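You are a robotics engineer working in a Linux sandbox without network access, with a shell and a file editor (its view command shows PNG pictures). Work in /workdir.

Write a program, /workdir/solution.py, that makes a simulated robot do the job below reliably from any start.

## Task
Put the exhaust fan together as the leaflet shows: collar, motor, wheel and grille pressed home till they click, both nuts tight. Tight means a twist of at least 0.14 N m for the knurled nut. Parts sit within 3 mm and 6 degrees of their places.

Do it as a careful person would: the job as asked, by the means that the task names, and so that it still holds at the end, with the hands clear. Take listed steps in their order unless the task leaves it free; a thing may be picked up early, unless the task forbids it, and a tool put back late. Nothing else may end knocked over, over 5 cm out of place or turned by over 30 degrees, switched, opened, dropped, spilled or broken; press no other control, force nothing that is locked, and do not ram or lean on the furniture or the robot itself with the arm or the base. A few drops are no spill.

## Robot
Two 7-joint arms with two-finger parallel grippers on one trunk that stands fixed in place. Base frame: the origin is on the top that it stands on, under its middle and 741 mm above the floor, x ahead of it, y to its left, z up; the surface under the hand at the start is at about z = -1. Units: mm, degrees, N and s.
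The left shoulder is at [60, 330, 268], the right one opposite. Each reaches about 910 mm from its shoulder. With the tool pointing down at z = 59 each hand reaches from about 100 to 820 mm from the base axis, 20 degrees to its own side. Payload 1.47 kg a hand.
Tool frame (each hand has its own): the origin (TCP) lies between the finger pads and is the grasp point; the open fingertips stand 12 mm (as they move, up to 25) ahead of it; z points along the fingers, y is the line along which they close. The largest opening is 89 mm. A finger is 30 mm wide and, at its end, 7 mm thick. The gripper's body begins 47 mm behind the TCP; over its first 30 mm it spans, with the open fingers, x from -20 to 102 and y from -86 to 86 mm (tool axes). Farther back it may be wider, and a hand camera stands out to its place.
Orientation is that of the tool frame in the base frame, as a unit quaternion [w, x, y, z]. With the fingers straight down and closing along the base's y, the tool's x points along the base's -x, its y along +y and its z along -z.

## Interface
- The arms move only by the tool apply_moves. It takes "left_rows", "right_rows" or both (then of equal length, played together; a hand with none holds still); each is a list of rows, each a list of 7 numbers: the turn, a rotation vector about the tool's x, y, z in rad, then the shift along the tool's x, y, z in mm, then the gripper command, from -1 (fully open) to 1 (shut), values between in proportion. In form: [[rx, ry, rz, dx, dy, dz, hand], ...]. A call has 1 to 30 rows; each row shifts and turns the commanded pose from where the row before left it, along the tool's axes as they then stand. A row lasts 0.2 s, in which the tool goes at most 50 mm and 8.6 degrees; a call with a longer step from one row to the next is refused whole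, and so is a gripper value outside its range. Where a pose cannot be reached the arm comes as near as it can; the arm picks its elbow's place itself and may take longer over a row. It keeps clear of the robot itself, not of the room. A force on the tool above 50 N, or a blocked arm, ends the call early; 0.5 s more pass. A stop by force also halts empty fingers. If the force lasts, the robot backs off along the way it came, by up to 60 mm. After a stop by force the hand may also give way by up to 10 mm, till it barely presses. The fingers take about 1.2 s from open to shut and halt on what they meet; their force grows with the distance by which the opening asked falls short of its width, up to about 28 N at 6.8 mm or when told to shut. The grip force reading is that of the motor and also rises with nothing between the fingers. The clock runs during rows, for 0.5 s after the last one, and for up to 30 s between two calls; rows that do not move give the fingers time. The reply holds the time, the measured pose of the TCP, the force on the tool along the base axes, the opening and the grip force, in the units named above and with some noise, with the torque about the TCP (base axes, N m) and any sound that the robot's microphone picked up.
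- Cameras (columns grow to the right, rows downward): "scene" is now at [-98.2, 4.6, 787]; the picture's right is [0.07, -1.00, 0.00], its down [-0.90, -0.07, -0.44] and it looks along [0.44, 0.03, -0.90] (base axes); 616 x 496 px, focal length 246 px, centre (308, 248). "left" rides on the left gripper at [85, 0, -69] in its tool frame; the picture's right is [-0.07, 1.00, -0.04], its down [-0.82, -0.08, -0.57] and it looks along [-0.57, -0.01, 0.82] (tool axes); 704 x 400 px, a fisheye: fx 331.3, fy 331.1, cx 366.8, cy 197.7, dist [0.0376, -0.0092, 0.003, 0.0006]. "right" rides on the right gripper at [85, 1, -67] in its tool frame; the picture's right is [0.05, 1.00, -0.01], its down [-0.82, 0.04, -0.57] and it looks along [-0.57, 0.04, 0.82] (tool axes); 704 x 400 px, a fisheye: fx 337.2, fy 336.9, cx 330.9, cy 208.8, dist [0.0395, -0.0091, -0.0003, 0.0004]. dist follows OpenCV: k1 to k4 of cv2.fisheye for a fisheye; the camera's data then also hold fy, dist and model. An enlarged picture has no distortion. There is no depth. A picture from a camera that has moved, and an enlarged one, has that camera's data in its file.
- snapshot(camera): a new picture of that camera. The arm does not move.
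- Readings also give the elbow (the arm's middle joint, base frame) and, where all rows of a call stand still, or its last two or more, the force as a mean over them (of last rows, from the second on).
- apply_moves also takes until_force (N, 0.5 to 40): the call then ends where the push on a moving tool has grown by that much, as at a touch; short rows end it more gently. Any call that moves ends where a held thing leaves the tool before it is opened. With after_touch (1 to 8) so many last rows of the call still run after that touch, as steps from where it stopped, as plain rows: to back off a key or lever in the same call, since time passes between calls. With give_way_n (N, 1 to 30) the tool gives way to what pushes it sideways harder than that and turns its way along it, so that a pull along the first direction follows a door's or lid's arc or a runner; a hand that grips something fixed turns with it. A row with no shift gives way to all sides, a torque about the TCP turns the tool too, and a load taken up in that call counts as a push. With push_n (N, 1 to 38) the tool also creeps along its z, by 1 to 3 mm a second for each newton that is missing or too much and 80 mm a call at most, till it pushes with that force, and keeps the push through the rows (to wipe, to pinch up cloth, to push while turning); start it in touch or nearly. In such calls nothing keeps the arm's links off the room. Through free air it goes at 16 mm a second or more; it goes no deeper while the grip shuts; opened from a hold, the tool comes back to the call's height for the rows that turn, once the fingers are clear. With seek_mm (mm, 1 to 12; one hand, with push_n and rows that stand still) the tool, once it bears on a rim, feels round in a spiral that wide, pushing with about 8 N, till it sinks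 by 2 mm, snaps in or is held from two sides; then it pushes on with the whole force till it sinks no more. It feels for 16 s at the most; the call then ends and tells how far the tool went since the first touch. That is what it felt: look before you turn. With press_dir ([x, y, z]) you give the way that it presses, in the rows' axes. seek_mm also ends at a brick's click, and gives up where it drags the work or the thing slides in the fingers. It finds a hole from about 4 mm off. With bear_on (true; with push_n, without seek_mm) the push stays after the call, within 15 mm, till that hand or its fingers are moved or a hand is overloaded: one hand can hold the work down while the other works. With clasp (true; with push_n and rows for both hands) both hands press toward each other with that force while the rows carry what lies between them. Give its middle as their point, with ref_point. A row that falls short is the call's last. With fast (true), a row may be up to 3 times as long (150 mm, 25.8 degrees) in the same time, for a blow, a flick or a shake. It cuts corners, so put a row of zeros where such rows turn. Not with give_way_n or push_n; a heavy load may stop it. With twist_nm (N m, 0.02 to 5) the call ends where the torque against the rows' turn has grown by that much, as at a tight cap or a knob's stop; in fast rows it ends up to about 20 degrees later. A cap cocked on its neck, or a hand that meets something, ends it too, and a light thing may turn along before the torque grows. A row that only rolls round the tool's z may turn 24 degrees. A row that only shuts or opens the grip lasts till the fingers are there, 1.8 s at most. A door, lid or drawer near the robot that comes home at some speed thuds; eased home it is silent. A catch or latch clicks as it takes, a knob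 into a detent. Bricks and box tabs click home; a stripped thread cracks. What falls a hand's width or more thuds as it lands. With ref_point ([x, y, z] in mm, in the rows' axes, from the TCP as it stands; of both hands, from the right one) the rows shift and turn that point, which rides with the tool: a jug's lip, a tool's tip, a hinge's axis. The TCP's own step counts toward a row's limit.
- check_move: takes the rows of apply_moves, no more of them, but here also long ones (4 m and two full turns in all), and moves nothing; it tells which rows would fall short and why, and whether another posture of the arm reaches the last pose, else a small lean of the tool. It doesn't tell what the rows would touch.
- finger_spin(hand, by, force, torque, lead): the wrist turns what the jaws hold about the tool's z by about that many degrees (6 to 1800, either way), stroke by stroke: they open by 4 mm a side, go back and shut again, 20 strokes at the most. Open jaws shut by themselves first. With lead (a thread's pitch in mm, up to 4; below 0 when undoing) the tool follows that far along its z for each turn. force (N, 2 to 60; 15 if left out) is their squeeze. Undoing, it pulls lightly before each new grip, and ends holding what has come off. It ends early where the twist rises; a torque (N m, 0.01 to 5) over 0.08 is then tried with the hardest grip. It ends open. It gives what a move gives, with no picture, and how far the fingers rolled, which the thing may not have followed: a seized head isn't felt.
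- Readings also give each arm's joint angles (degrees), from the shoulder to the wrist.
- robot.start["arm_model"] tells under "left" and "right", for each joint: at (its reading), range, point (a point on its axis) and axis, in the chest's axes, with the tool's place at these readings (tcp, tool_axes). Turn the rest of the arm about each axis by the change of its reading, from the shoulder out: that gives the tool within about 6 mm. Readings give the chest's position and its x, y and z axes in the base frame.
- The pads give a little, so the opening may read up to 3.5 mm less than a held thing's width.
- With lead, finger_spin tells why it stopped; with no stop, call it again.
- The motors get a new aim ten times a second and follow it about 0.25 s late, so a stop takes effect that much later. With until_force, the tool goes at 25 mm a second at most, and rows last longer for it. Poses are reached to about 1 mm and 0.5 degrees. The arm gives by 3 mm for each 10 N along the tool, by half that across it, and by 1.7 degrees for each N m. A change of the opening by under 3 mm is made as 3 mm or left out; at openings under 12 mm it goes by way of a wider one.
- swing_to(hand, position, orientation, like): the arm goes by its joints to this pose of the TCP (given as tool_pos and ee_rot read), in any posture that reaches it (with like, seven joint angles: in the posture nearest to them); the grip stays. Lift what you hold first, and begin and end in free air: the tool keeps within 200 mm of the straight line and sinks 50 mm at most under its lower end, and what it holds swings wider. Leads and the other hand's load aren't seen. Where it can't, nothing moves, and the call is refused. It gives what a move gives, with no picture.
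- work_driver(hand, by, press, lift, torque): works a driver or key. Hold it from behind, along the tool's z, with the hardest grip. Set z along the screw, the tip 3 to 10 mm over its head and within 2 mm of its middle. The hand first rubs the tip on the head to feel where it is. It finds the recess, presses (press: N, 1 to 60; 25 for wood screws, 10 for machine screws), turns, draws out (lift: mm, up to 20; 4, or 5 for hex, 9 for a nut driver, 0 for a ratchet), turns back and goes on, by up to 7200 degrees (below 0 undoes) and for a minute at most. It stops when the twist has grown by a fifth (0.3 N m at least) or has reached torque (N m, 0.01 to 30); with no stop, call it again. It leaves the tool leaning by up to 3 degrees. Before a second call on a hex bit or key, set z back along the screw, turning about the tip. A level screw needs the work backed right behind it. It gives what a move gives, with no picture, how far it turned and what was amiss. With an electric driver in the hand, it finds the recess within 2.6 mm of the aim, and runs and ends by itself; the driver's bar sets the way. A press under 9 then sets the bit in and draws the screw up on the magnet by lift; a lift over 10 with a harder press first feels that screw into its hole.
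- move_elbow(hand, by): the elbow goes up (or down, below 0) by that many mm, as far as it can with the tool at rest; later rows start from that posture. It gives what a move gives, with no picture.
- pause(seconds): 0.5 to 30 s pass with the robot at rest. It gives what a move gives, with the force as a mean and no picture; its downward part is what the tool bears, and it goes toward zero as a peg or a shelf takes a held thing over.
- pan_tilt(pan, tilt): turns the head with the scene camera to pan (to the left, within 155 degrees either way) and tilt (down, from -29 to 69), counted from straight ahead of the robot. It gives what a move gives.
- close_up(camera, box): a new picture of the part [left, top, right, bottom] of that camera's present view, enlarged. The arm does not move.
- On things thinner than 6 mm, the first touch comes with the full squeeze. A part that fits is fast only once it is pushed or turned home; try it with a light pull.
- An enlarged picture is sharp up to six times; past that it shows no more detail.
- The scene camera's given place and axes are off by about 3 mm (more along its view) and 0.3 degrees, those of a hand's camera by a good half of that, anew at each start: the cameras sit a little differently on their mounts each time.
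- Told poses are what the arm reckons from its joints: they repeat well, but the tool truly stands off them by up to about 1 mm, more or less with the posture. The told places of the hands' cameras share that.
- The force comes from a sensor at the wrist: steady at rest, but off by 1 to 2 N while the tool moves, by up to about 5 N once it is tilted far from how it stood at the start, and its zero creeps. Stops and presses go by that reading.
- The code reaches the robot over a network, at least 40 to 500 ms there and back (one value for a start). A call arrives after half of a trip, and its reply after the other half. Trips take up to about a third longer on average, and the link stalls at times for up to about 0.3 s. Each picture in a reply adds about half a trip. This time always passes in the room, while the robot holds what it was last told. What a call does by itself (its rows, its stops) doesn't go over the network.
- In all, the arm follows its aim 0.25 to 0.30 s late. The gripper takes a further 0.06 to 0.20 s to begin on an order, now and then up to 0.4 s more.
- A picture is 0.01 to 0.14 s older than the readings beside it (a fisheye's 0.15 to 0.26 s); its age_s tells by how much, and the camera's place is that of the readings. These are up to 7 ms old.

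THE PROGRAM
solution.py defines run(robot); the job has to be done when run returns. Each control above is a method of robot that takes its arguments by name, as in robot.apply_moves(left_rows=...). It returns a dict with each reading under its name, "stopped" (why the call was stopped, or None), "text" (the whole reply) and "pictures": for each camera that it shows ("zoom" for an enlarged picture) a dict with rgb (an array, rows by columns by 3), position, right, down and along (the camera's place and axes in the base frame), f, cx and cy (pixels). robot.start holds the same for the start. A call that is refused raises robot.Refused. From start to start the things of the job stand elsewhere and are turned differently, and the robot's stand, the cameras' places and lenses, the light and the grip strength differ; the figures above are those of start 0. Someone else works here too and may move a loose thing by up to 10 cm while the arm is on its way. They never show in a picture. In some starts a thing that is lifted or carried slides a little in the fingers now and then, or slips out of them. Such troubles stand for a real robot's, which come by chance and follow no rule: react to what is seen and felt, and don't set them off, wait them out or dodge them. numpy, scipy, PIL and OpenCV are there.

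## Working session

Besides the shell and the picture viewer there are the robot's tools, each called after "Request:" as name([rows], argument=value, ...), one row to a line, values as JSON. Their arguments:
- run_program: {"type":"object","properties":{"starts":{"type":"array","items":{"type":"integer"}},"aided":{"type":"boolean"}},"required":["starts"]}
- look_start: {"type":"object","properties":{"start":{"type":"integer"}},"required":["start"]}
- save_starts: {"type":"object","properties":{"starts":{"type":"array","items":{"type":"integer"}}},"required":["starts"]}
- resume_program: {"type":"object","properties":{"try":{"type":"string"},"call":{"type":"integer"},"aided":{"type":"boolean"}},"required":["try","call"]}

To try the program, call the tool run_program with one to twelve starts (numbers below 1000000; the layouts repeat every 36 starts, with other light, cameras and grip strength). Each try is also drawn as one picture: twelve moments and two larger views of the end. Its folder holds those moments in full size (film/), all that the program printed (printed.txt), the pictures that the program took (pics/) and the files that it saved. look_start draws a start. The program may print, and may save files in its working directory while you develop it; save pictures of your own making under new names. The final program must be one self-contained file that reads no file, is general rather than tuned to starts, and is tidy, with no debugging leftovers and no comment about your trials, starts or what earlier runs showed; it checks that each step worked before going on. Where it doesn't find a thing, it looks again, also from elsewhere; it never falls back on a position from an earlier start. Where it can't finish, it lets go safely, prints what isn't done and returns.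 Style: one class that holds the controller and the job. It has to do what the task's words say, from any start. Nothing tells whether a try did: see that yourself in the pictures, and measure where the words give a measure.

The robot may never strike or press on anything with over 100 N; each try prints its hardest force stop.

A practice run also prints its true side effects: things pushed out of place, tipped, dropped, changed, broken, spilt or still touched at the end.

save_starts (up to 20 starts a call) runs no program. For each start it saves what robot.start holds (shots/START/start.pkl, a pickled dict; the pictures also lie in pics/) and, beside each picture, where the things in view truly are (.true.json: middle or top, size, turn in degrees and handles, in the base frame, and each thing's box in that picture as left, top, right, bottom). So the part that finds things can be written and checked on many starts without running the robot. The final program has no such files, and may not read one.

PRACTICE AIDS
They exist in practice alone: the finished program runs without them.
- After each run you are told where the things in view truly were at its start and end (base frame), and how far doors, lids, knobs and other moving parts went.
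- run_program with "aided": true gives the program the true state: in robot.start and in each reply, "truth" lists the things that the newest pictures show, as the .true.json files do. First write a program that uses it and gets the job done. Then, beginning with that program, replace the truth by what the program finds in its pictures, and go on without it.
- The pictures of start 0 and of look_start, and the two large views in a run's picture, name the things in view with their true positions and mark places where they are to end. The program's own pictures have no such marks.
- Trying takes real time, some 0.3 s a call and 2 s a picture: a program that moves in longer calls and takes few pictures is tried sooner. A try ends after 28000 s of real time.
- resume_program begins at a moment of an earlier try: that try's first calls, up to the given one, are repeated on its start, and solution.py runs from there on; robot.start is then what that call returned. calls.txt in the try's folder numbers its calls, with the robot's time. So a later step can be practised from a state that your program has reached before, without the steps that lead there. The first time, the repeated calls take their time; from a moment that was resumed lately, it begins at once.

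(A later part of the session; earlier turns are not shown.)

```bash
cd /workdir && cat src/d_arm.py src/f_run.py dev/dev.py dev/x3.py dev/ed.py dev/offline.py dev/cases.py dev/t8.py dev/t_plan.py
```

```text
# ---------------------------------------------------------------- the robot's body

FULL_OPENING = 89.0


def fingertip(width):
    """How far the fingertips stand ahead of the TCP at this opening."""
    return np.sqrt(55.0 ** 2 - (width / 2 - 9.0) ** 2) - 30.0


def finger_solids(width):
    tip, inner = fingertip(width), width / 2
    return [solid for s in SIDES for solid in (
        box(15, (s * inner, s * (inner + 7)), (tip - 7.4, tip)),
        box(15, (s * inner, s * (inner + 12.7)), (tip - 38, tip - 7.4)))]


def palm_solids(width):
    """The finger joints, the gripper's body and the camera on its bracket."""
    tip, inner = fingertip(width), width / 2
    return [box(21, 42, (-77, -47)), box(38, 52, (-150, -77)), box((66, 104), 20, (-100, -50)),
            box((38, 95), 12, (-150, -100))] + [solid for s in SIDES for solid in (
                box(15, (s * inner, s * (inner + 25)), (tip - 52, tip - 38)),
                box(17, (s * (inner + 12), s * max(inner + 42, 58)), (-95, tip - 52)))]


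@functools.cache
def hand_balls(width):
    """Points all over the hand and their radii."""
    fingers, palm = skin_points(finger_solids(width), 10), skin_points(palm_solids(width), 26)
    return np.r_[fingers, palm], np.r_[np.zeros(len(fingers)), np.full(len(palm), 6.0)]


# The outline of the open fingers, as a hand's camera sees it.
FINGER_OUTLINE = shape([line for s in SIDES for line in (
    box((-14.35, -14.35), (44.45 * s, 44.45 * s), (-23.6, 7.4)), box((-11.4, 13.3), (44.45 * s, 44.45 * s), (10.4, 10.4)),
    box((17.3, 17.3), (46.5 * s, 50.6 * s), (10.9, 10.9)), box((17.3, 17.3), (50.6 * s, 50.6 * s), (-6.6, 10.4)))], 0.5)

# Where a handle may lie on the pads, as (off their middle, behind their tips), the firmest first.
PAD_SPOTS = [(0, 14), (0, 11), (5, 11), (-5, 11), (0, 8), (6, 8), (-6, 8), (6, 5.5), (-6, 5.5), (10, 7), (-10, 7),
             (10, 4), (-10, 4), (13, 5), (-13, 5), (13, 2.5), (-13, 2.5)]
STEEPEST = 64


@functools.cache
def grips(name):
    """The ways to grip a part, leaving out those that differ by a likeness; each with its tool poses in the part's frame."""
    found, part = [], [(shape_of(name).hull, np.eye(4))]
    for number, place in enumerate(HANDLES[name.split()[0]]):
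        opening = min(round(place.width + 14), FULL_OPENING)
        hand = np.r_[hand_balls(opening)[0], creases(finger_solids(place.width + 5) + palm_solids(opening)[:1], 3)[0]]
        for frame, pitch in itertools.product(place.frames, range(0, 360, 15)):
            tools = np.array([frame @ turn('y', pitch) @ shift(x, 0, z - fingertip(place.width)) for x, z in PAD_SPOTS])
            free = clearance(part, carried(tools, hand), 1.9 + 3 * (hand[:, 2] < -45), 1.0) > 0
            if free.any():
                found.append(SimpleNamespace(tools=tools[free], costs=0.5 * min(number, 3) + (np.flatnonzero(free) / 12) ** 3,
                                             width=place.width, opening=opening))
    return found


def holds(name, pose):
    """The ways to grip a part from above where it lies, with the fingers clear of what it lies on."""
    part, found = shape_of(name), []
    floor = apply(pose, part.points)[:, 2].min()
    for (kind, grip), twin in itertools.product(enumerate(grips(name)), likenesses(part, 15)):
        first = pose @ twin @ grip.tools[0]
        if lean(-first[:3, 2]) < STEEPEST and (abs(first[2, 1]) < 0.14 or part.repeat and abs(first[2, 1]) < 0.6):
            for spot in np.flatnonzero(lowest_tips(pose @ twin @ grip.tools, grip.width) > floor + 1.5)[:1]:
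                found.append(SimpleNamespace(name=name, kind=(kind, spot), tool=twin @ grip.tools[spot], width=grip.width,
                                             opening=grip.opening, cost=grip.costs[spot], pose=pose))
    return found


def can_rest(hold, rest):
    """Whether a part that is held so can be set down in that way of lying."""
    tool = rest @ hold.tool
    return lean(-tool[:3, 2]) < STEEPEST and abs(tool[2, 1]) < 0.2 and lowest_tips(tool[None], hold.width)[0] > -5


def lowest_tips(tools, width):
    corners = np.array([(15 * a, (width / 2 + 10) * b, fingertip(width)) for a in SIDES for b in SIDES])
    return carried(tools, corners)[..., 2].min(1)


def limb(start, end, radius):
    """A cylinder from one point to another, as (solids, pose)."""
    length = norm(end - start)
    pose = shift(*start) @ turn('z', heading(end - start)) @ turn('y', lean((end - start) / length))
    return [tube(radius, (-0.7 * radius, length + 0.7 * radius))], pose


def make_arm(model, chest):
    tool = shift(*model['tcp'])
    tool[:3, :3] = Rotation.from_matrix(np.transpose(model['tool_axes'])).as_matrix()
    axes = np.array(model['axis']) @ chest[:3, :3].T
    low, high = np.array(model['range']).T
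    points = apply(chest, model['point'])
    return SimpleNamespace(at=np.array(model['at']), points=points, axes=axes / norm(axes)[:, None],
                           tool=chest @ tool, low=low, high=high, shoulder=points[0], sense=np.sign(axes[0, 2]))


def forward(arm, angles):
    """Tool poses, joint points and joint axes for rows of joint angles."""
    moved = np.tile(np.eye(4), (len(angles), 1, 1))
    points, axes = [], []
    for point, axis, change in zip(arm.points, arm.axes, np.radians(angles - arm.at).T):
        points.append(moved[:, :3, :3] @ point + moved[:, :3, 3])
        axes.append(moved[:, :3, :3] @ axis)
        twist = np.zeros((4, 4))
        twist[:3, :3] = [[0, -axis[2], axis[1]], [axis[2], 0, -axis[0]], [-axis[1], axis[0], 0]]
        twist[:3, 3] = -twist[:3, :3] @ point
        moved = moved @ (np.eye(4) + np.sin(change)[:, None, None] * twist
                         + (1 - np.cos(change))[:, None, None] * (twist @ twist))
    return moved @ arm.tool, np.stack(points, 1), np.stack(axes, 1)


def elbow_up(arm, poses):
    """First guesses of joint angles: the arm in an upright plane through the wrist."""
    reach = poses[:, :3, 3] - 247 * poses[:, :3, 2] - arm.shoulder
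    bearing = heading(reach.T)
    yaw = np.degrees(np.arctan2(poses[:, 1, 0] + poses[:, 0, 1], poses[:, 0, 0] - poses[:, 1, 1]))
    angles = np.tile([0.0, -10, 0, 120, 0, 70, 0], (len(poses), 1))
    angles[:, 0], angles[:, 6] = arm.sense * bearing, arm.sense * wrap(bearing - yaw)
    return angles


def solve(arm, poses, start=None):
    """Joint angles for tool poses, near the given ones, and which of the poses they reach."""
    poses = np.asarray(poses)
    angles = elbow_up(arm, poses) if start is None else np.array(np.broadcast_to(start, (len(poses), 7)), float)
    low, high = np.maximum(arm.low + 3, [-180, -100, -180, 30, -180, -180, -180]), arm.high - 3
    ease = np.array([1, 1, 0.25, 1, 1, 1, 1])
    busy = np.arange(len(poses))
    for _ in range(45):
        tools, points, axes = forward(arm, angles[busy])
        miss = np.c_[(poses[busy, :3, 3] - tools[:, :3, 3]) / 300,
                     Rotation.from_matrix(poses[busy, :3, :3] @ tools[:, :3, :3].transpose(0, 2, 1)).as_rotvec()]
        effect = np.concatenate([np.cross(axes, tools[:, None, :3, 3] - points) / 300, axes], 2) * ease[:, None]
        left = np.abs(miss).max(1) > 5e-4
        busy, miss, effect = busy[left], miss[left], effect[left]
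        if not len(busy):
            break
        change = ease * (effect @ np.linalg.solve(effect.transpose(0, 2, 1) @ effect + 5e-4 * np.eye(6),
                                                  miss[..., None]))[..., 0]
        change *= np.minimum(1, 0.35 / np.abs(change).max(1, keepdims=True))
        angles[busy] = np.clip(angles[busy] + np.degrees(change), low, high)
    return angles, ~np.isin(np.arange(len(poses)), busy)


def strain(arm, angles):
    """A cost for postures that are near a joint's end, near full stretch or twisted."""
    room = np.minimum(angles - arm.low, arm.high - angles)
    near_end = (np.maximum(0, 1 - room / [25, 25, 25, 14, 25, 25, 35]) ** 2).sum(-1)
    return (6 * near_end + 3 * np.maximum(0, 1 - (angles[..., 3] - 28) / 30) ** 2
            + (angles[..., 2] / 60) ** 2 + 0.3 * (angles[..., 6] / 175) ** 2)


def skeleton(arm, postures):
    """The arm's links as (start, end, radius), from the shoulder to the wrist, for rows of joint angles."""
    _, points, axes = forward(arm, postures)
    shoulder, _, upper, elbow, wrist, _, flange = points.transpose(1, 0, 2)
    _, inward, up, across, fore, hinge, out = arm.sense * axes.transpose(1, 0, 2)
    chain = [(shoulder, 54), (shoulder + 68 * inward, 52), (shoulder + 68 * inward + 90 * up, 52),
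             (shoulder + 150 * up, 52), (upper, 52), (elbow, 50), (elbow - 68 * across, 48),
             (wrist - 280 * fore - 68 * across, 46), (wrist - 200 * fore, 44), (wrist - 60 * fore, 46),
             (wrist + 45 * hinge, 46), (wrist - 45 * hinge, 46), (flange - 97 * out, 42), (flange, 42)]
    return [(start, end, radius) for (start, radius), (end, _) in zip(chain, chain[1:])]


def arm_balls(links):
    """Balls along the links, and their radii."""
    shares = np.linspace(0.25, 1, 4)[:, None]
    return (np.concatenate([a[:, None] + shares * (b - a)[:, None] for a, b, _ in links], 1),
            np.repeat([radius for _, _, radius in links], len(shares)))


def carried(tools, points):
    """Where points of the tool frame lie at each of the tool poses."""
    return points @ tools[:, :3, :3].transpose(0, 2, 1) + tools[:, None, :3, 3]


def clearance(bodies, points, radii=0.0, enough=60.0):
    """The least gap between each row of balls and the bodies; gaps beyond enough count as enough."""
    radii = np.broadcast_to(radii, points.shape[:-1])
    middles = points.mean(1)
    spans = (norm(points - middles[:, None]) + radii).max(1)
    least = np.full(len(points), enough)
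    for solids, pose in bodies:
        back = inverse(pose)
        low, high = np.min([s.low for s in solids], 0), np.max([s.high for s in solids], 0)
        local = apply(back, middles)
        rows = norm(local - np.clip(local, low, high)) < spans + least
        if rows.any():
            local = apply(back, points[rows])
            gaps = norm(local - np.clip(local, low, high)) - radii[rows]
            near = gaps <= np.maximum(least[rows, None], 0)
            gaps[near] = distance(solids, local[near]) - radii[rows][near]
            least[rows] = np.minimum(least[rows], gaps.min(1))
    return least


MAST = [([tube(55, (-10, 62)), box((-118, 66), 20, (84, 104)), tube(36, (62, 84))], np.eye(4)),
        limb(np.array([-14.0, 0, 100]), np.array([-148.0, 0, 730]), 18)]
ARM_BASE = [box(75, 75, (-15, 0)), tube(63, (0, 15)), tube(48, (0, 230)), box((-115, 0), 28, (0, 70))]


def run(robot):
    FanAssembly(robot).run()


# ================================================================ DEV HARNESS
import pickle, base64, time, traceback
from PIL import Image
np.set_printoptions(precision=2, suppress=True, linewidth=220)
SAVED = None
class Dev(FanAssembly):
    n = 0; k = 0
    def __init__(self, robot):
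        self.logf = open('log.txt', 'w')
        if SAVED:
            self.__dict__.update(pickle.loads(base64.b64decode(SAVED))); self.robot = robot
            for l in self.lenses.values(): l['rgb'] = np.zeros(l['rgb'], np.uint8)
            self.call('pause', seconds=0.5)
        else:
            super().__init__(robot)
    def log(self, *a):
        print(*a, file=self.logf, flush=True)
    def dump(self, tag):
        d = {k: v for k, v in self.__dict__.items() if k not in ('robot', 'logf')}
        d['lenses'] = {k: {**l, 'rgb': l['rgb'].shape} for k, l in self.lenses.items()}
        d['state'] = {k: v for k, v in self.state.items() if k != 'pictures'}; d['heard'] = ''
        if d['load']: d['load'] = SimpleNamespace(**{**vars(d['load']), 'back': None})
        pickle.dump(d, open(f'state_{self.n:03d}_{tag.replace(" ", "")}.pkl', 'wb')); self.log('== state', self.n, tag)
    def call(self, control, **a):
        try:
            r = super().call(control, **a)
        except RuntimeError as e:
            self.log('   RAISED in', control, e, self.state['clock'], self.tool(getattr(self,'h','left'))[:3,3], self.state['stopped']); self.n += 'refused' not in str(e); raise
        self.n += 1
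        if 'left_tool_pos' in r and control != 'pan_tilt':
            h = a.get('hand') or ('left' if 'left_rows' in a else 'right' if 'right_rows' in a else getattr(self, 'h', 'left')); self.h = h
            extra = [l for l in r['text'].split('\n') if not l.startswith(('left_', 'right_', 'chest', 'head', 'clock')) and 'joints allow' not in l]
            opts = {k: v for k, v in a.items() if k not in ('hand', 'position', 'orientation', 'like', 'left_rows', 'right_rows')}
            q = f"q{np.round(r[h + '_joint angles']).astype(int).tolist()} dq{np.abs(np.subtract(r[h + '_joint angles'], a['like'])).max():.0f}" if control == 'swing_to' else f"F{r.get(h + '_mean force', r[h + '_contact_force'])} T{r[h + '_ft_torque']}"
            if control != 'pause' or extra:
                self.log(f"{self.n} {r['clock']} {control[:5]} {h[0]} {r[h + '_tool_pos']} {q} w{r[h + '_gripper_width']}/{r[h + '_finger_force']}".replace(', ', ','), opts or '', ' '.join(extra).split('; the commanded')[0].replace('the force on the tool changed by as much as was asked','TOUCH'))
        return r
    def note(self, kind, *a):
        if kind in ('search', 'measure', 'load'):
            name, f = a[:2]
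            if f is None: return self.log('  ', kind, name, None)
            d = to_step(inverse(self.poses[name]) @ f.pose) if name in self.poses else ''
            tag = ''
            if len(a) > 2:
                v = a[2]; self.k += 1; tag = f'o{self.k:03d}_{name.replace(" ", "")}.jpg'; im = v.rgb.copy()
                part = self.shape(name)
                pts = seen_edges(part, f.pose, v, self.things(name) if kind == 'measure' else [])[0]
                for u, w in np.round(project(v, apply(f.pose, pts))).astype(int): im[w, u] = (0, 255, 0)
                Image.fromarray(im).save(tag, quality=92, subsampling=0)
            self.log('  ', kind, name, f'{f.score:.2f}/{f.seen:.2f}', f.pose[:3, 3], 'd', d, tag)
        else:
            self.log('  ', kind, *a)
            if kind == 'TROUBLE': self.log('   cpu', round(time.process_time()))
ATTEMPTS = 5
def run(robot):
    j=Dev(robot)
    try:
        if SAVED:
            for name in SEATS:
                if name not in j.fitted: j.install(name)
        else: j.run()
    except Exception: j.log(traceback.format_exc()); print('EXC')
    j.log('END cpu', round(time.process_time()))
import re
def sub(path, old, new, count=1):
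    s=open(path).read()
    assert s.count(old)>=1, ('missing', old[:80])
    assert count!=1 or s.count(old)==1, ('ambiguous', old[:80])
    open(path,'w').write(s.replace(old,new))
def method(name, text, path='/workdir/src/e_job.py'):
    """replace a method / function by name (text may hold several or none)"""
    s=open(path).read()
    m=re.search(r'^( *)def '+name+r'\(', s, re.M); assert m, name
    ind=m.group(1); rest=s[m.end():]
    e=re.search(r'\n\n+(?= {0,%d}\S)'%len(ind), rest)
    end=m.end()+(e.start() if e else len(rest.rstrip('\n')))
    text=text.strip('\n')
    if not text: s=s[:m.start()]+s[m.end()+e.end():]
    else: s=s[:m.start()]+text+s[end:]
    open(path,'w').write(s)
J='/workdir/src/e_job.py'; V='/workdir/src/c_vision.py'; A='/workdir/src/d_arm.py'; B='/workdir/src/b_parts.py'; G='/workdir/src/a_geometry.py'
import sys,json,glob,pickle,time
sys.path.insert(0,'/workdir')
exec(compile(''.join(open(f).read() for f in sorted(glob.glob('/workdir/src/[a-e]_*.py'))),'/workdir/dev/lib.py','exec'))
open('/workdir/dev/lib.py','w').write(''.join(open(f).read() for f in sorted(glob.glob('/workdir/src/[a-e]_*.py'))))
from PIL import Image
from mont import mont
np.set_printoptions(precision=2,suppress=True,linewidth=200)
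def load(f):
    p=json.load(open(f.replace('.png','.json'))); p['rgb']=np.array(Image.open(f).convert('RGB')); return p
TN={'fan housing':'housing','duct collar':'collar','damper flap':'flap','slotted block':'block','fan motor':'motor','blower wheel':'wheel','inlet plate':'plate','knurled nut':'nut','fan grille':'grille','leaflet':'leaflet'}
def truth_poses(tr):
    P={};k=0
    table=min(t['foot_top_z'][0] for t in tr if t['name'] in TN)
    for t in tr:
        n=TN.get(t['name'])
        if not n: continue
        if n=='nut': k+=1; n=f'nut {k}'
        b=shift(*t['centre'][:2],table)@turn('z',t['yaw']); s=shape_of(n)
        P[n]=b@{'housing':shift(-4),'collar':turn('z',180)@SHAPES['collar'].rests[1],'leaflet':shift(0,-22)@SHAPES['leaflet'].rests[1],'flap':shift(z=8)}.get(n,np.eye(4))
    if 'flap' in P: P['block']=P['flap']@shift(z=-8)
    return P,table
def fake(n):
    st=pickle.load(open(f'/workdir/shots/{n}/start.pkl','rb'))
    job=FanAssembly(SimpleNamespace(start=st))
    tr=list(json.load(open(f'/workdir/shots/{n}/pics/000_scene.true.json')).values())[1]
    job.mat=mat_points(make_view(st['pictures']['scene'],np.eye(4),[]))
    job.state=dict(st)
    for h in HANDS:
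        job.state[h+'_joint angles']=job.homes[h]; T=forward(job.arms[h],job.homes[h][None])[0][0]
        job.state[h+'_tool_pos']=T[:3,3]; job.state[h+'_ee_rot']=Rotation.from_matrix(T[:3,:3]).as_quat(scalar_first=True)
    return job,*truth_poses(tr)
def draw(view,items,k=1,others=()):
    im=cv2.resize(view.rgb,None,fx=k,fy=k,interpolation=cv2.INTER_CUBIC)
    for part,pose in items:
        pts,_,_=seen_edges(part,pose,view,others)
        for u,v in (project(view,apply(pose,pts))+.5)*k-.5: 
            im[int(round(v)),int(round(u))]=(0,255,0)
    return im
def restore(f):
    job=FanAssembly.__new__(FanAssembly); job.__dict__.update(pickle.load(open(f,'rb'))); return job
def setq(job,h,q,w=None):
    q=np.array(q,float); job.state[h+'_joint angles']=q; T=forward(job.arms[h],q[None])[0][0]
    job.state[h+'_tool_pos']=T[:3,3]; job.state[h+'_ee_rot']=Rotation.from_matrix(T[:3,:3]).as_quat(scalar_first=True)
    if w: job.state[h+'_gripper_width']=w
from dev.offline import *
def unslim(v):
    P=v['pose']; pic=dict(rgb=v['rgb'],position=P[:3,3],right=P[:3,0],down=P[:3,1],along=P[:3,2],f=v['f'],cx=v['centre'][0]+.5,cy=v['centre'][1]+.5)
    return make_view(pic,np.eye(4),v['robot'])
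def case(f,views=True):
    c=SimpleNamespace(**pickle.load(open(f,'rb')))
    if views: c.groups=[[unslim(v) for v in g] for g in c.groups]
    T=[t for tr in c.truth for t in (tr if isinstance(tr,list) else sum([v for v in tr.values() if isinstance(v,list)],[])) if TN.get(t['name'])==c.name.split()[0]]
    c.true=[np.array(t['centre']) for t in T]; c.T=T
    return c
FILES=sorted(glob.glob('/workdir/runs/*/case_*.pkl'))
from dev.cases import *
ims=[]
for i,f in enumerate(FILES):
    if sys.argv[1:] and str(i) not in sys.argv[1:]: continue
    c=case(f); name=c.name; part=shape_of(name); t0=time.time()
    j=fake(0)[0]; j.mat=c.mat; j.poses=c.poses; j.table=c.table; j.last_seen=c.last_seen; others=j.things()
    views=sum(c.groups[1:],[]); spot=apply(c.last_seen[name],part.middle)
    err=lambda p: min([norm(apply(p,part.middle)-t) for t in c.true]+[999])
    a=j.search(name,c.groups[:1]); r=j.match_closely(name,views,spot)
    gl=[round(err(p)) for p,_ in itertools.islice(j.tumbled_guesses(name,c.groups[0],spot,800),3)]
    print(i,name,f'{time.time()-t0:.0f}s flat {a.merit:.2f}',a.merit and round(err(a.pose)),f'close {r.merit:.2f}',r.merit and round(err(r.pose)),'glimpse',gl,'inview',[int(any(in_frame(v,project(v,t)) for t in c.true)) for v in views],flush=True)
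    if not r.merit: continue
    p=apply(r.pose,part.middle); v=max(views,key=lambda v:len(seen_edges(part,r.pose,v,others)[0])); s=int(3*part.radius*v.f/norm(v.pose[:3,3]-p))
    im=cv2.resize(cv2.getRectSubPix(draw(v,[(part,r.pose)],1,others),(s,s),tuple(map(float,project(v,p)))),(200,200),interpolation=cv2.INTER_AREA)
    cv2.putText(im,f'{i} {r.score:.2f}',(3,14),0,.5,(255,255,0),1); ims.append(im)
ims+=[ims[0]*0]*(-len(ims)%7)
Image.fromarray(np.vstack([np.hstack(ims[i:i+7]) for i in range(0,len(ims),7)])).save('v/a.png')
from dev.offline import *
for n in sys.argv[1:]:
    j,P,j.table=fake(int(n)); j.poses=P; out=[]; t0=time.time()
    if 'housing' not in P: print(n,'no housing'); continue
    for name in SEATS:
        s=''
        if name in P:
          try:
            for _ in range(4):
                w=j.plan(name); s+=f"{w.hand[0]}{w.width:.0f}/{lean(-(w.pose@w.tool)[:3,2]):.0f}({w.cost:.0f})"
                if w.target is None: break
                P[name]=w.target; s+='>'
            P[name]=P['housing']@j.best_seat(w).pose
          except RuntimeError as e: s+='FAIL'+str(len(j.ways_to_take(name,[P[name]])))
        if name not in P or 'FAIL' in s: P[name]=P['housing']@j.open_places(name)[0]
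        def stop(*a,**k): raise KeyError
        j.travel=stop
        try:
            if name[:3]=='nut': j.tighten(name)
            else: j.press(name)
        except KeyError: pass
        except RuntimeError: s+='!NOFASTEN'
        j.fitted[name]=j.seating(name).place; del P[name]; out.append(name[:2]+':'+s)
    print(n,*out,f'{time.time()-t0:.0f}s',flush=True)
```

```bash
cd /workdir && sed -n 1,450p src/e_job.py
```

```text
# ---------------------------------------------------------------- the controller and the job

HANDS = ('left', 'right')
THINGS = ('housing', 'grille', 'plate', 'leaflet', 'wheel', 'collar', 'block', 'flap', 'motor', 'nut 1', 'nut 2')
COVERS = ('plate', 'grille')
MAT_LENGTH = 1200
TUCKED = np.array([0, -25, 0, 66, 0, 139, 0])
SWEEP = np.array([8, 8, 8, 7, 4, 4, 2])
ATTEMPTS = 10
NUT_PITCH = 1.0
NUT_TORQUE = 0.22


def other(hand):
    return HANDS[1 - HANDS.index(hand)]


def cheapest(options):
    return min((option for option in options if np.isfinite(option.cost)), key=lambda option: option.cost, default=None)


def merit(match):
    return match.merit


def changed(record, **values):
    return SimpleNamespace(**{**vars(record), **values})


class FanAssembly:
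    """Finds the parts and fits them in the leaflet's order. A step that goes wrong raises RuntimeError."""

    def __init__(self, robot):
        self.robot = robot
        self.state = robot.start
        chest = shift(*self.state['chest position'])
        chest[:3, :3] = np.transpose(self.state['chest axes'])
        self.arms = {hand: make_arm(self.state['arm_model'][hand], chest) for hand in HANDS}
        self.homes = {hand: solve(arm, [shift(*arm.shoulder[:2], 560) @ turn('z', 20 * np.sign(arm.shoulder[1]))
                                        @ shift(340) @ turn('x', 180)])[0][0] for hand, arm in self.arms.items()}
        self.lenses = dict(self.state['pictures'])
        self.mounts = {hand: inverse(self.tool(hand)) @ camera_pose(self.lenses[hand]) for hand in HANDS}
        self.trims = {}
        self.openings = {hand: FULL_OPENING for hand in HANDS}
        self.table = -5.0
        self.mat = np.zeros((0, 2), np.float32)
        self.pan = None
        self.poses = {}
        self.measured = set()
        self.last_seen = {}
        self.fitted = {}
        self.misses = []
        self.load = None
        self.heard = ''

    def note(self, *what):
        pass

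    def dump(self, tag):
        pass

    # ------------------------------------------------------------ readings and moves

    def tool(self, hand):
        pose = shift(*self.state[hand + '_tool_pos'])
        pose[:3, :3] = Rotation.from_quat(self.state[hand + '_ee_rot'], scalar_first=True).as_matrix()
        return pose

    def angles(self, hand):
        return np.array(self.state[hand + '_joint angles'])

    def width(self, hand):
        return self.state[hand + '_gripper_width']

    def call(self, control, **arguments):
        try:
            reply = getattr(self.robot, control)(**arguments)
        except self.robot.Refused as refusal:
            raise RuntimeError(f'{control} was refused: {refusal}') from refusal
        if 'left_tool_pos' in reply:
            self.state = reply
        self.heard += ''.join(line for line in reply['text'].splitlines() if line.startswith('heard'))
        if self.load:
            name = self.load.name
            self.poses[name] = self.tool(self.load.hand) @ inverse(self.load.tool)
            if self.width(self.load.hand) < self.load.width - 5.5 or 'left the tool' in (reply.get('stopped') or ''):
                self.load = None
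                self.lose(name, 'slipped out of the fingers')
        return reply

    def forget(self, name):
        self.last_seen[name] = self.poses.pop(name)
        self.measured.discard(name)

    def lose(self, name, how):
        self.forget(name)
        raise RuntimeError(f'the {name} {how}')

    def play(self, hand, steps, **options):
        """Sends steps of the tool as rows; tells why they were stopped, if they were."""
        jaws = 1 - 2 * float(np.clip(self.openings[hand], 0, FULL_OPENING)) / FULL_OPENING
        rows = [[*np.radians(step[3:]).tolist(), *step[:3].tolist(), jaws] for step in steps]
        for first in range(0, len(rows), 30):
            stopped = self.call('apply_moves', **{hand + '_rows': rows[first:first + 30]}, **options)['stopped']
            if stopped:
                return stopped
        return None

    def move(self, hand, *poses, stride=20.0, **options):
        """Takes the tool along straight lines through the poses; tells how far short of the last it ended."""
        track = [self.tool(hand)]
        for pose in poses:
            start = track[-1]
            far, turned = apart(start, pose)
            count = int(max(far / stride, turned / 6)) + 1
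            track += [between(start, pose, (i + 1) / count) for i in range(count)]
        self.play(hand, [to_step(inverse(a) @ b) for a, b in zip(track, track[1:] + track[-1:])], **options)
        return apart(self.tool(hand), poses[-1])[0]

    def push_down(self, hand, force, seek=False):
        """Pushes straight down, either giving way sideways or feeling around for the opening."""
        self.play(hand, np.zeros((6, 6)), push_n=force, press_dir=(-self.tool(hand)[2, :3]).tolist(),
                  **{'seek_mm': 3} if seek else {'give_way_n': 2})

    def grip(self, hand, opening):
        self.openings[hand] = opening
        self.play(hand, np.zeros((1, 6)))
        return self.width(hand)

    def swing(self, hand, angles, pose=None):
        pose = forward(self.arms[hand], angles[None])[0][0] if pose is None else pose
        reply = self.call('swing_to', hand=hand, position=pose[:3, 3].tolist(), like=angles.tolist(),
                          orientation=Rotation.from_matrix(pose[:3, :3]).as_quat(scalar_first=True).tolist())
        if reply['stopped']:
            raise RuntimeError(f'the {hand} arm was stopped on its way: {reply["stopped"]}')

    # ------------------------------------------------------------ room to move

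    def limbs(self, hand, posture, berth=0):
        return [limb(a[0], b[0], radius + berth) for a, b, radius in skeleton(self.arms[hand], posture[None])]

    def stands(self):
        return MAST + [(ARM_BASE, shift(*arm.shoulder[:2])) for arm in self.arms.values()]

    def shape(self, name):
        return assembly(tuple(self.fitted.items())) if name == 'housing' else shape_of(name)

    def things(self, left_out=None):
        return [(self.shape(name).hull, pose) for name, pose in self.poses.items() if name != left_out]

    def obstacles(self, left_out=None):
        found = self.things(left_out)
        if 'leaflet' in self.poses:
            found.append((LEAFLET_STAND, self.poses['leaflet'] @ turn('x', -60)))
        return found

    def mat_frame(self):
        """The mat's middle, with x along its length, and its half length and half width."""
        middle, size, angle = cv2.minAreaRect(self.mat)
        return shift(*middle) @ turn('z', angle + 90 * (size[1] > size[0])), max(size) / 2, min(size) / 2

    def inside_mat(self, points):
        """How far the points lie inside the mat's edges."""
        frame, *half = self.mat_frame()
        return (half - np.abs(apply(inverse(frame), points)[..., :2])).min(-1)

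    def beyond_mat(self):
        """The room past the mat's ends, where other things may stand."""
        frame, half, _ = self.mat_frame()
        edge = max(half, MAT_LENGTH - half) + 70
        return [([box((edge * s, 2000 * s), 2000, (-100, 480))], frame) for s in SIDES]

    def gauge(self, hand, idle, opening, left_out=None, load=None):
        """A function that gives, for postures, the least gap that arm, hand and load leave to all else."""
        arm = self.arms[hand]
        around = self.obstacles(left_out) + self.limbs(other(hand), idle, berth=15) + [
            (finger_solids(FULL_OPENING) + palm_solids(FULL_OPENING), forward(self.arms[other(hand)], idle[None])[0][0])]
        table, beyond = [([box(3000, 3000, (-500, 0))], shift(z=self.table))], self.beyond_mat()
        points, radii = hand_balls(round(opening))
        if load is not None:
            points, radii = np.r_[points, load], np.r_[radii, np.full(len(load), 0.1)]

        def gaps(postures):
            balls, links = carried(forward(arm, postures)[0], points), skeleton(arm, postures)
            shoulder, girth = arm_balls(links[:2])
            return np.minimum.reduce([clearance(around + self.stands() + beyond, balls, radii),
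                                      clearance(table, balls[:, radii > 0], radii[radii > 0]),
                                      clearance(beyond, *arm_balls(links[9:])),
                                      clearance(around + MAST + table, *arm_balls(links)),
                                      (norm(balls[:, ::9, None] - shoulder[:, None]) - girth - 15).min((1, 2))])
        return gaps

    def rate(self, hand, tools, opening, back, left_out=None):
        """A cost for bringing the tool to each pose from back(pose); infinite where it cannot be done."""
        arm, gaps = self.arms[hand], self.gauge(hand, self.homes[other(hand)], opening, left_out)
        tools = np.array(tools).reshape(-1, 4, 4)
        good = (lean(-tools[:, :3, 2].T) < STEEPEST) & (norm(drawn_back(tools, 247)[:, :3, 3] - arm.shoulder) < 730)
        postures, worst, least = elbow_up(arm, tools), np.zeros(len(tools)), np.full(len(tools), np.inf)
        for share in (0, 1, 0.25, 0.55):
            if good.any():
                postures[good], good[good] = solve(arm, (tools + share * (back(tools) - tools))[good], postures[good])
            if good.any():
                worst, least[good] = np.maximum(worst, strain(arm, postures)), np.minimum(least[good], gaps(postures[good]))
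                good &= least > 1.4
        costs = worst + 3 * np.maximum(0, 1 - least / 30) ** 2 + (lean(-tools[:, :3, 2].T) / 45) ** 2
        for missed in (pose for by, pose in self.misses if by == hand):
            costs += 4 * np.exp(-(norm(tools[:, :3, 3] - missed[:3, 3]) / 70) ** 2
                                - ((tools[:, :3, :3] - missed[:3, :3]) ** 2).sum((1, 2)))
        return np.where(good, costs, np.inf)

    def ways_out(self, hand, posture):
        """Postures over which the arm may leave this one: with the tool raised, drawn toward home or tucked in."""
        arm, home = self.arms[hand], self.homes[hand]
        tool = forward(arm, posture[None])[0][0]
        aside = [np.zeros(2)] + [130 * turn('z', angle)[:2, 0] for angle in range(0, 360, 60)]
        lifted, reached = solve(arm, [shift(*xy, z) @ tool for z in (50, 140) for xy in aside], posture)
        but_turns = np.array([0, 1, 0, 1, 1, 1, 0])
        pulls = (home - posture) * but_turns, (home - posture) * [1, 1, 1, 1, 1, 1, 0], (TUCKED - posture) * but_turns
        return [posture, *lifted[reached], *(posture + share * pull for share in (0.25, 0.5, 1) for pull in pulls)]

    def route(self, hand, goal):
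        """The postures of a short way to the goal that keeps clear of everything."""
        start, load = self.angles(hand), {}
        if self.load and self.load.hand == hand:
            load = {'left_out': self.load.name, 'load': apply(inverse(self.load.tool), shape_of(self.load.name).skin)}
        gaps = self.gauge(hand, self.angles(other(hand)), self.width(hand), **load)
        ends = np.array([start, goal])
        at_ends = gaps(ends)

        def length(a, b):
            return norm((b - a) * SWEEP)

        def free(a, b):
            path = np.linspace(a, b, int(length(a, b) / 20) + 2)
            wanted = np.minimum(berth, (0.6 * at_ends - 2 + berth / 300 * length(path[:, None], ends)).min(1))
            return all((gaps(path[some]) > wanted[some]).all() for some in (slice(0, None, 5), slice(None)))

        for berth in (30, 14):
            firsts, lasts = [start], [goal]
            if not free(start, goal):
                firsts = [posture for posture in self.ways_out(hand, start) if free(start, posture)]
                lasts = [posture for posture in self.ways_out(hand, goal) if free(posture, goal)]
            for first, last in sorted(itertools.product(firsts, lasts),
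                                      key=lambda pair: length(start, pair[0]) + length(*pair) + length(pair[1], goal)):
                if free(first, last):
                    legs = int(max(abs((last - first)[[0, 2]].sum()) / 70, np.abs(last - first).max() / 120)) + 1
                    stops = [start, *np.linspace(first, last, legs + 1), goal]
                    return [b for a, b in zip(stops, stops[1:]) if length(a, b) > 1e-6]
        raise RuntimeError(f'there is no free way for the {hand} arm')

    def park(self, *hands):
        for hand in hands:
            if np.abs(self.angles(hand) - self.homes[hand]).max() > 12 and not (self.load and self.load.hand == hand):
                for stop in self.route(hand, self.homes[hand]):
                    self.swing(hand, stop)

    def travel(self, hand, pose, then):
        """Takes the tool to the pose, in a posture from which it can go on to the pose then."""
        self.park(other(hand))
        self.misses.append((hand, then))
        goal, reached = solve(self.arms[hand], [pose], solve(self.arms[hand], [then])[0])
        if not reached[0]:
            raise RuntimeError(f'the {hand} arm does not reach')
        stops = self.route(hand, goal[0])
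        for stop in stops[:-1]:
            self.swing(hand, stop)
        self.swing(hand, goal[0], pose)
        self.misses.pop()

    # ------------------------------------------------------------ looking

    def zoom(self, camera, low, high):
        size = self.lenses[camera]['rgb'].shape[1::-1]
        low = np.clip(low, 0, np.subtract(size, 40))
        picture = self.call('close_up', camera=camera,
                            box=[int(v) for v in (*low, *np.clip(high, low + 40, size))])['pictures']['zoom']
        bodies = self.stands()
        for hand in HANDS:
            palm = palm_solids(self.width(hand))
            bodies += self.limbs(hand, self.angles(hand))[:8 if hand == camera else None]
            bodies.append((finger_solids(self.width(hand)) + (palm[:2] + palm[4:] if hand == camera else palm),
                           self.tool(hand)))
        return make_view(picture, self.trims.get(camera, np.eye(4)), bodies)

    def pixels(self, camera, points):
        eye = self.tool(camera) @ self.mounts[camera] if camera in HANDS else camera_pose(self.lenses[camera])
        return lens_pixels(self.lenses[camera], apply(inverse(eye), points))

    def look(self, camera, *names, margin=20):
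        """An enlarged view of the things, taken once the arm has settled."""
        self.call('pause', seconds=0.5)
        pixels = self.pixels(camera, np.concatenate([apply(self.poses[n], self.shape(n).skin) for n in names]))
        if camera in HANDS:
            middle = np.array([self.lenses[camera]['cx'], self.lenses[camera]['cy']])
            pixels = np.clip(pixels, middle - [235, 200], middle + [235, 130])
        return self.zoom(camera, pixels.min(0) - margin, pixels.max(0) + margin)

    def wide_view(self, hand):
        self.call('pause', seconds=0.5)
        middle = self.lenses[hand]['cx']
        return self.zoom(hand, (middle - 200, 0), (middle + 200, 380))

    def scene_views(self, pan):
        """Enlarged views of all of the mat that the head sees in that direction."""
        if pan != self.pan:
            self.call('pan_tilt', pan=pan, tilt=62)
            self.call('pause', seconds=0.5)
            self.pan, self.lenses['scene'] = pan, self.call('snapshot', camera='scene')['pictures']['scene']
        shown = mat_points(make_view(self.lenses['scene'], np.eye(4), []))
        if not len(shown):
            return []
        self.mat = cv2.convexHull(np.r_[self.mat, shown])[:, 0]
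        pixels = self.pixels('scene', np.concatenate([np.c_[shown, np.full(len(shown), z)] for z in (0, 100)]))
        low, tile = pixels.min(0), np.ptp(pixels, axis=0) / (3, 2)
        return [self.zoom('scene', low + tile * at - 3, low + tile * at + tile + 3) for at in np.ndindex(3, 2)]

    def visit(self, point, distance=130):
        """Brings a hand's camera over the point, and tells which hand that is."""
        best = self.best_hand([shift(*point) @ turn('z', yaw) @ turn('y', 180 + tilt) @ shift(0.4 * distance - 50, 0, -distance)
                               for yaw in range(0, 360, 30) for tilt in (0, -25, 25, -50, 50)], FULL_OPENING)
        self.travel(best.hand, best.tool, then=best.tool)
        return best.hand

    def outlooks(self):
        """Groups of views of the mat, each from one place; the later ones are taken only if they are asked for."""
        yield self.scene_views(0)
        for hand in HANDS:
            yield [self.wide_view(hand)]

    def gap(self, name, pose):
        """How far a thing at that pose would be from the table and all else; negative where there is no room for it."""
        part = shape_of(name)
        taken = [apply(at, shape_of(known).middle) for known, at in self.poses.items() if known not in ('housing', 'block')]
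        taken += [apply(self.poses['housing'], place + shape_of(known).middle)
                  for known, place in self.fitted.items() if 'housing' in self.poses and shape_of(known) is part]
        if any(norm(apply(pose, part.middle) - middle) < 18 for middle in taken):
            return -np.inf
        skin = apply(pose, part.skin)
        return min(clearance(self.things() + self.stands(), skin[None])[0], skin[:, 2].min() - self.table)

    def guesses(self, name, views):
        """Poses at which the views may show the thing lying on the mat."""
        part = self.shape(name)
        if name == 'flap' and 'block' in self.poses:
            yield raised(self.poses['block'], 8)
        corners = cv2.boxPoints(cv2.minAreaRect(self.mat))
        plan = make_plan(views, self.table, corners.min(0) - 150, corners.max(0) + 150)
        for known, pose in self.poses.items():
            blank_out(plan, apply(pose, self.shape(known).skin))
        for rest in part.rests if name in self.last_seen else [part.rests[name in ('collar', 'leaflet', 'flap')]]:
            yield from itertools.islice((pose for pose in likely_poses(part, rest, plan)
                                         if self.inside_mat(apply(pose, part.middle)) > -20 and self.gap(name, pose) > -9
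                                         and colour_share(part, pose, views) > 0.45), 4)

    def search(self, name, outlooks):
        """Looks for a thing on the mat, from one place after another till it is sure; gives its best match."""
        part, others, best = self.shape(name), self.things(), SimpleNamespace(merit=0.0)
        for views in filter(None, outlooks):
            for pose in self.guesses(name, views):
                found = fit(part, pose, views, flat(4, 4), others)
                if name == 'housing':
                    found = fit(part, self.right_way_round(found.pose, views), views, flat(2, 2), others)
                self.note('search', name, found)
                best = max(best, changed(found, merit=found.score * min(1, 0.5 + found.seen)), key=merit)
                if best.merit > 0.66:
                    return best
        return best

    def tumbled_guesses(self, name, views, spot, reach):
        """Poses of any turn, around the spot, at which the views may show the part; each with a frame that faces the eye."""
        part, found, given = shape_of(name), [], []
        ticks = np.arange(-reach, reach, part.radius / 8)
        grid = np.stack(np.meshgrid(spot[0] + ticks, spot[1] + ticks, [self.table]), -1).reshape(-1, 3)
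        for view in views:
            for height in (45,) if view.pose[2, 3] > 600 else (15, 60, 105):
                found += tumbled_poses(name, view, grid[self.inside_mat(grid) > 0] + height * UP)
        for _, pose, frame in sorted(found, key=lambda entry: -entry[0])[:1500]:
            marks = apply(pose, part.middle + part.radius * np.array([(0, 0, 0), (0, 0, 1), (part.repeat == 360, 0, 0)]))
            if all(norm(marks - before).max() > 0.5 * part.radius + 15 for before in given) and self.gap(name, pose) > -24:
                given.append(marks)
                yield pose, frame

    def match_closely(self, name, views, spot):
        """The best match for a part that may lie anyhow around the spot, in a hand's views from two sides."""
        part, others, best = shape_of(name), self.things(), SimpleNamespace(merit=0.0)
        seated = [(raised(self.seating(name, self.last_seen[name]).pose, 2), None)] if name in self.last_seen else []
        for pose, frame in itertools.chain(seated, itertools.islice(self.tumbled_guesses(name, views, spot, 230), 16)):
            found = fit(part, pose, views, (3, 3, 12, 7, 7, 5), others, frame)
            if found.score > 0.3:
                found = max(found, fit(part, found.pose, views, (2, 2, 4, 6, 6, 4), others), key=lambda entry: entry.score)
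            if -5 < self.gap(name, found.pose) < 9:
                self.note('search', name, found)
                found.merit = found.score * min(1, 0.5 + found.seen, 0.25 + colour_share(part, found.pose, views, others))
                best = max(best, found, key=merit)
            if best.merit > 0.72:
                break
        return best

    def search_closely(self, name, spots):
        """Looks for a part around one spot after another; gives its best match."""
        visited, best = [], SimpleNamespace(merit=0.0)
        while spots and len(visited) < 8 and best.merit < 0.62 - 0.02 * len(visited):
            spot = np.array([*spots.pop(0)[:2], self.table + 40])
            if all(norm(spot - before) > 90 for before in visited):
                visited.append(spot)
                with contextlib.suppress(RuntimeError):
                    views = [self.wide_view(self.visit(spot + (0, 55 * s, 0), 300)) for s in SIDES]
                    best = max(best, self.match_closely(name, views, spot), key=merit)
                if best.merit > 0.4:
                    spots.insert(0, apply(best.pose, shape_of(name).middle))
        return best

    def find(self, name, outlooks, needed):
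        """Finds a thing: from afar and, if it is a part that is needed now and that leaves doubt, from close by."""
        best, middle = self.search(name, outlooks), shape_of(name).middle
        spots = [apply(self.last_seen[name], middle)] if name in self.last_seen else []
        if best.merit > 0.4:
            spots.append(apply(best.pose, middle))
        refuted = len(spots) == 2 and norm(spots[0] - spots[1]) < 20
        if needed and name in SEATS and (refuted or best.merit < (0.66 if name in self.last_seen else 0.45)):
            housing = self.poses['housing'][:3, 3]
            glimpses = itertools.islice(self.tumbled_guesses(name, self.scene_views(self.pan), housing, 800), 3)
            rounds = apply(self.mat_frame()[0], [(x, y, 0) for x in (-450, -150, 150, 450) for y in (-270, 0, 270)])
            best = self.search_closely(name, [*spots, *(frame[:3, 3] for _, frame in glimpses), housing,
                                              *np.random.default_rng().permutation(rounds)])
        if best.merit > 0.45:
            self.poses[name] = best.pose
        elif needed:
            raise RuntimeError(f'the {name} was not found')

    def right_way_round(self, pose, views):
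        """The housing's pose with its outlet on the side where the views show it."""
        return max((pose @ turn('z', angle) for angle in range(0, 360, 90)),
                   key=lambda twin: evidence(self.shape('housing'), twin, views, self.things('housing')))

    def survey(self, *needed):
        """Checks that the things still lie where they were, and finds those whose place is not known."""
        self.park(*HANDS)
        names = [name for name in THINGS if name not in self.fitted and not (self.load and self.load.name == name)]
        first, *outlooks = itertools.tee(self.outlooks(), len(names) + 1)
        views = next(first)
        for name in [name for name in names if name in self.poses]:
            found = fit(self.shape(name), self.poses[name], views, flat(5, 2), self.things(name))
            if found.seen > 0.5 and found.score < 0.42:
                self.note('search', name, found)
                self.forget(name)
            elif found.seen > 0.5 and name not in self.measured:
                self.poses[name] = found.pose
```

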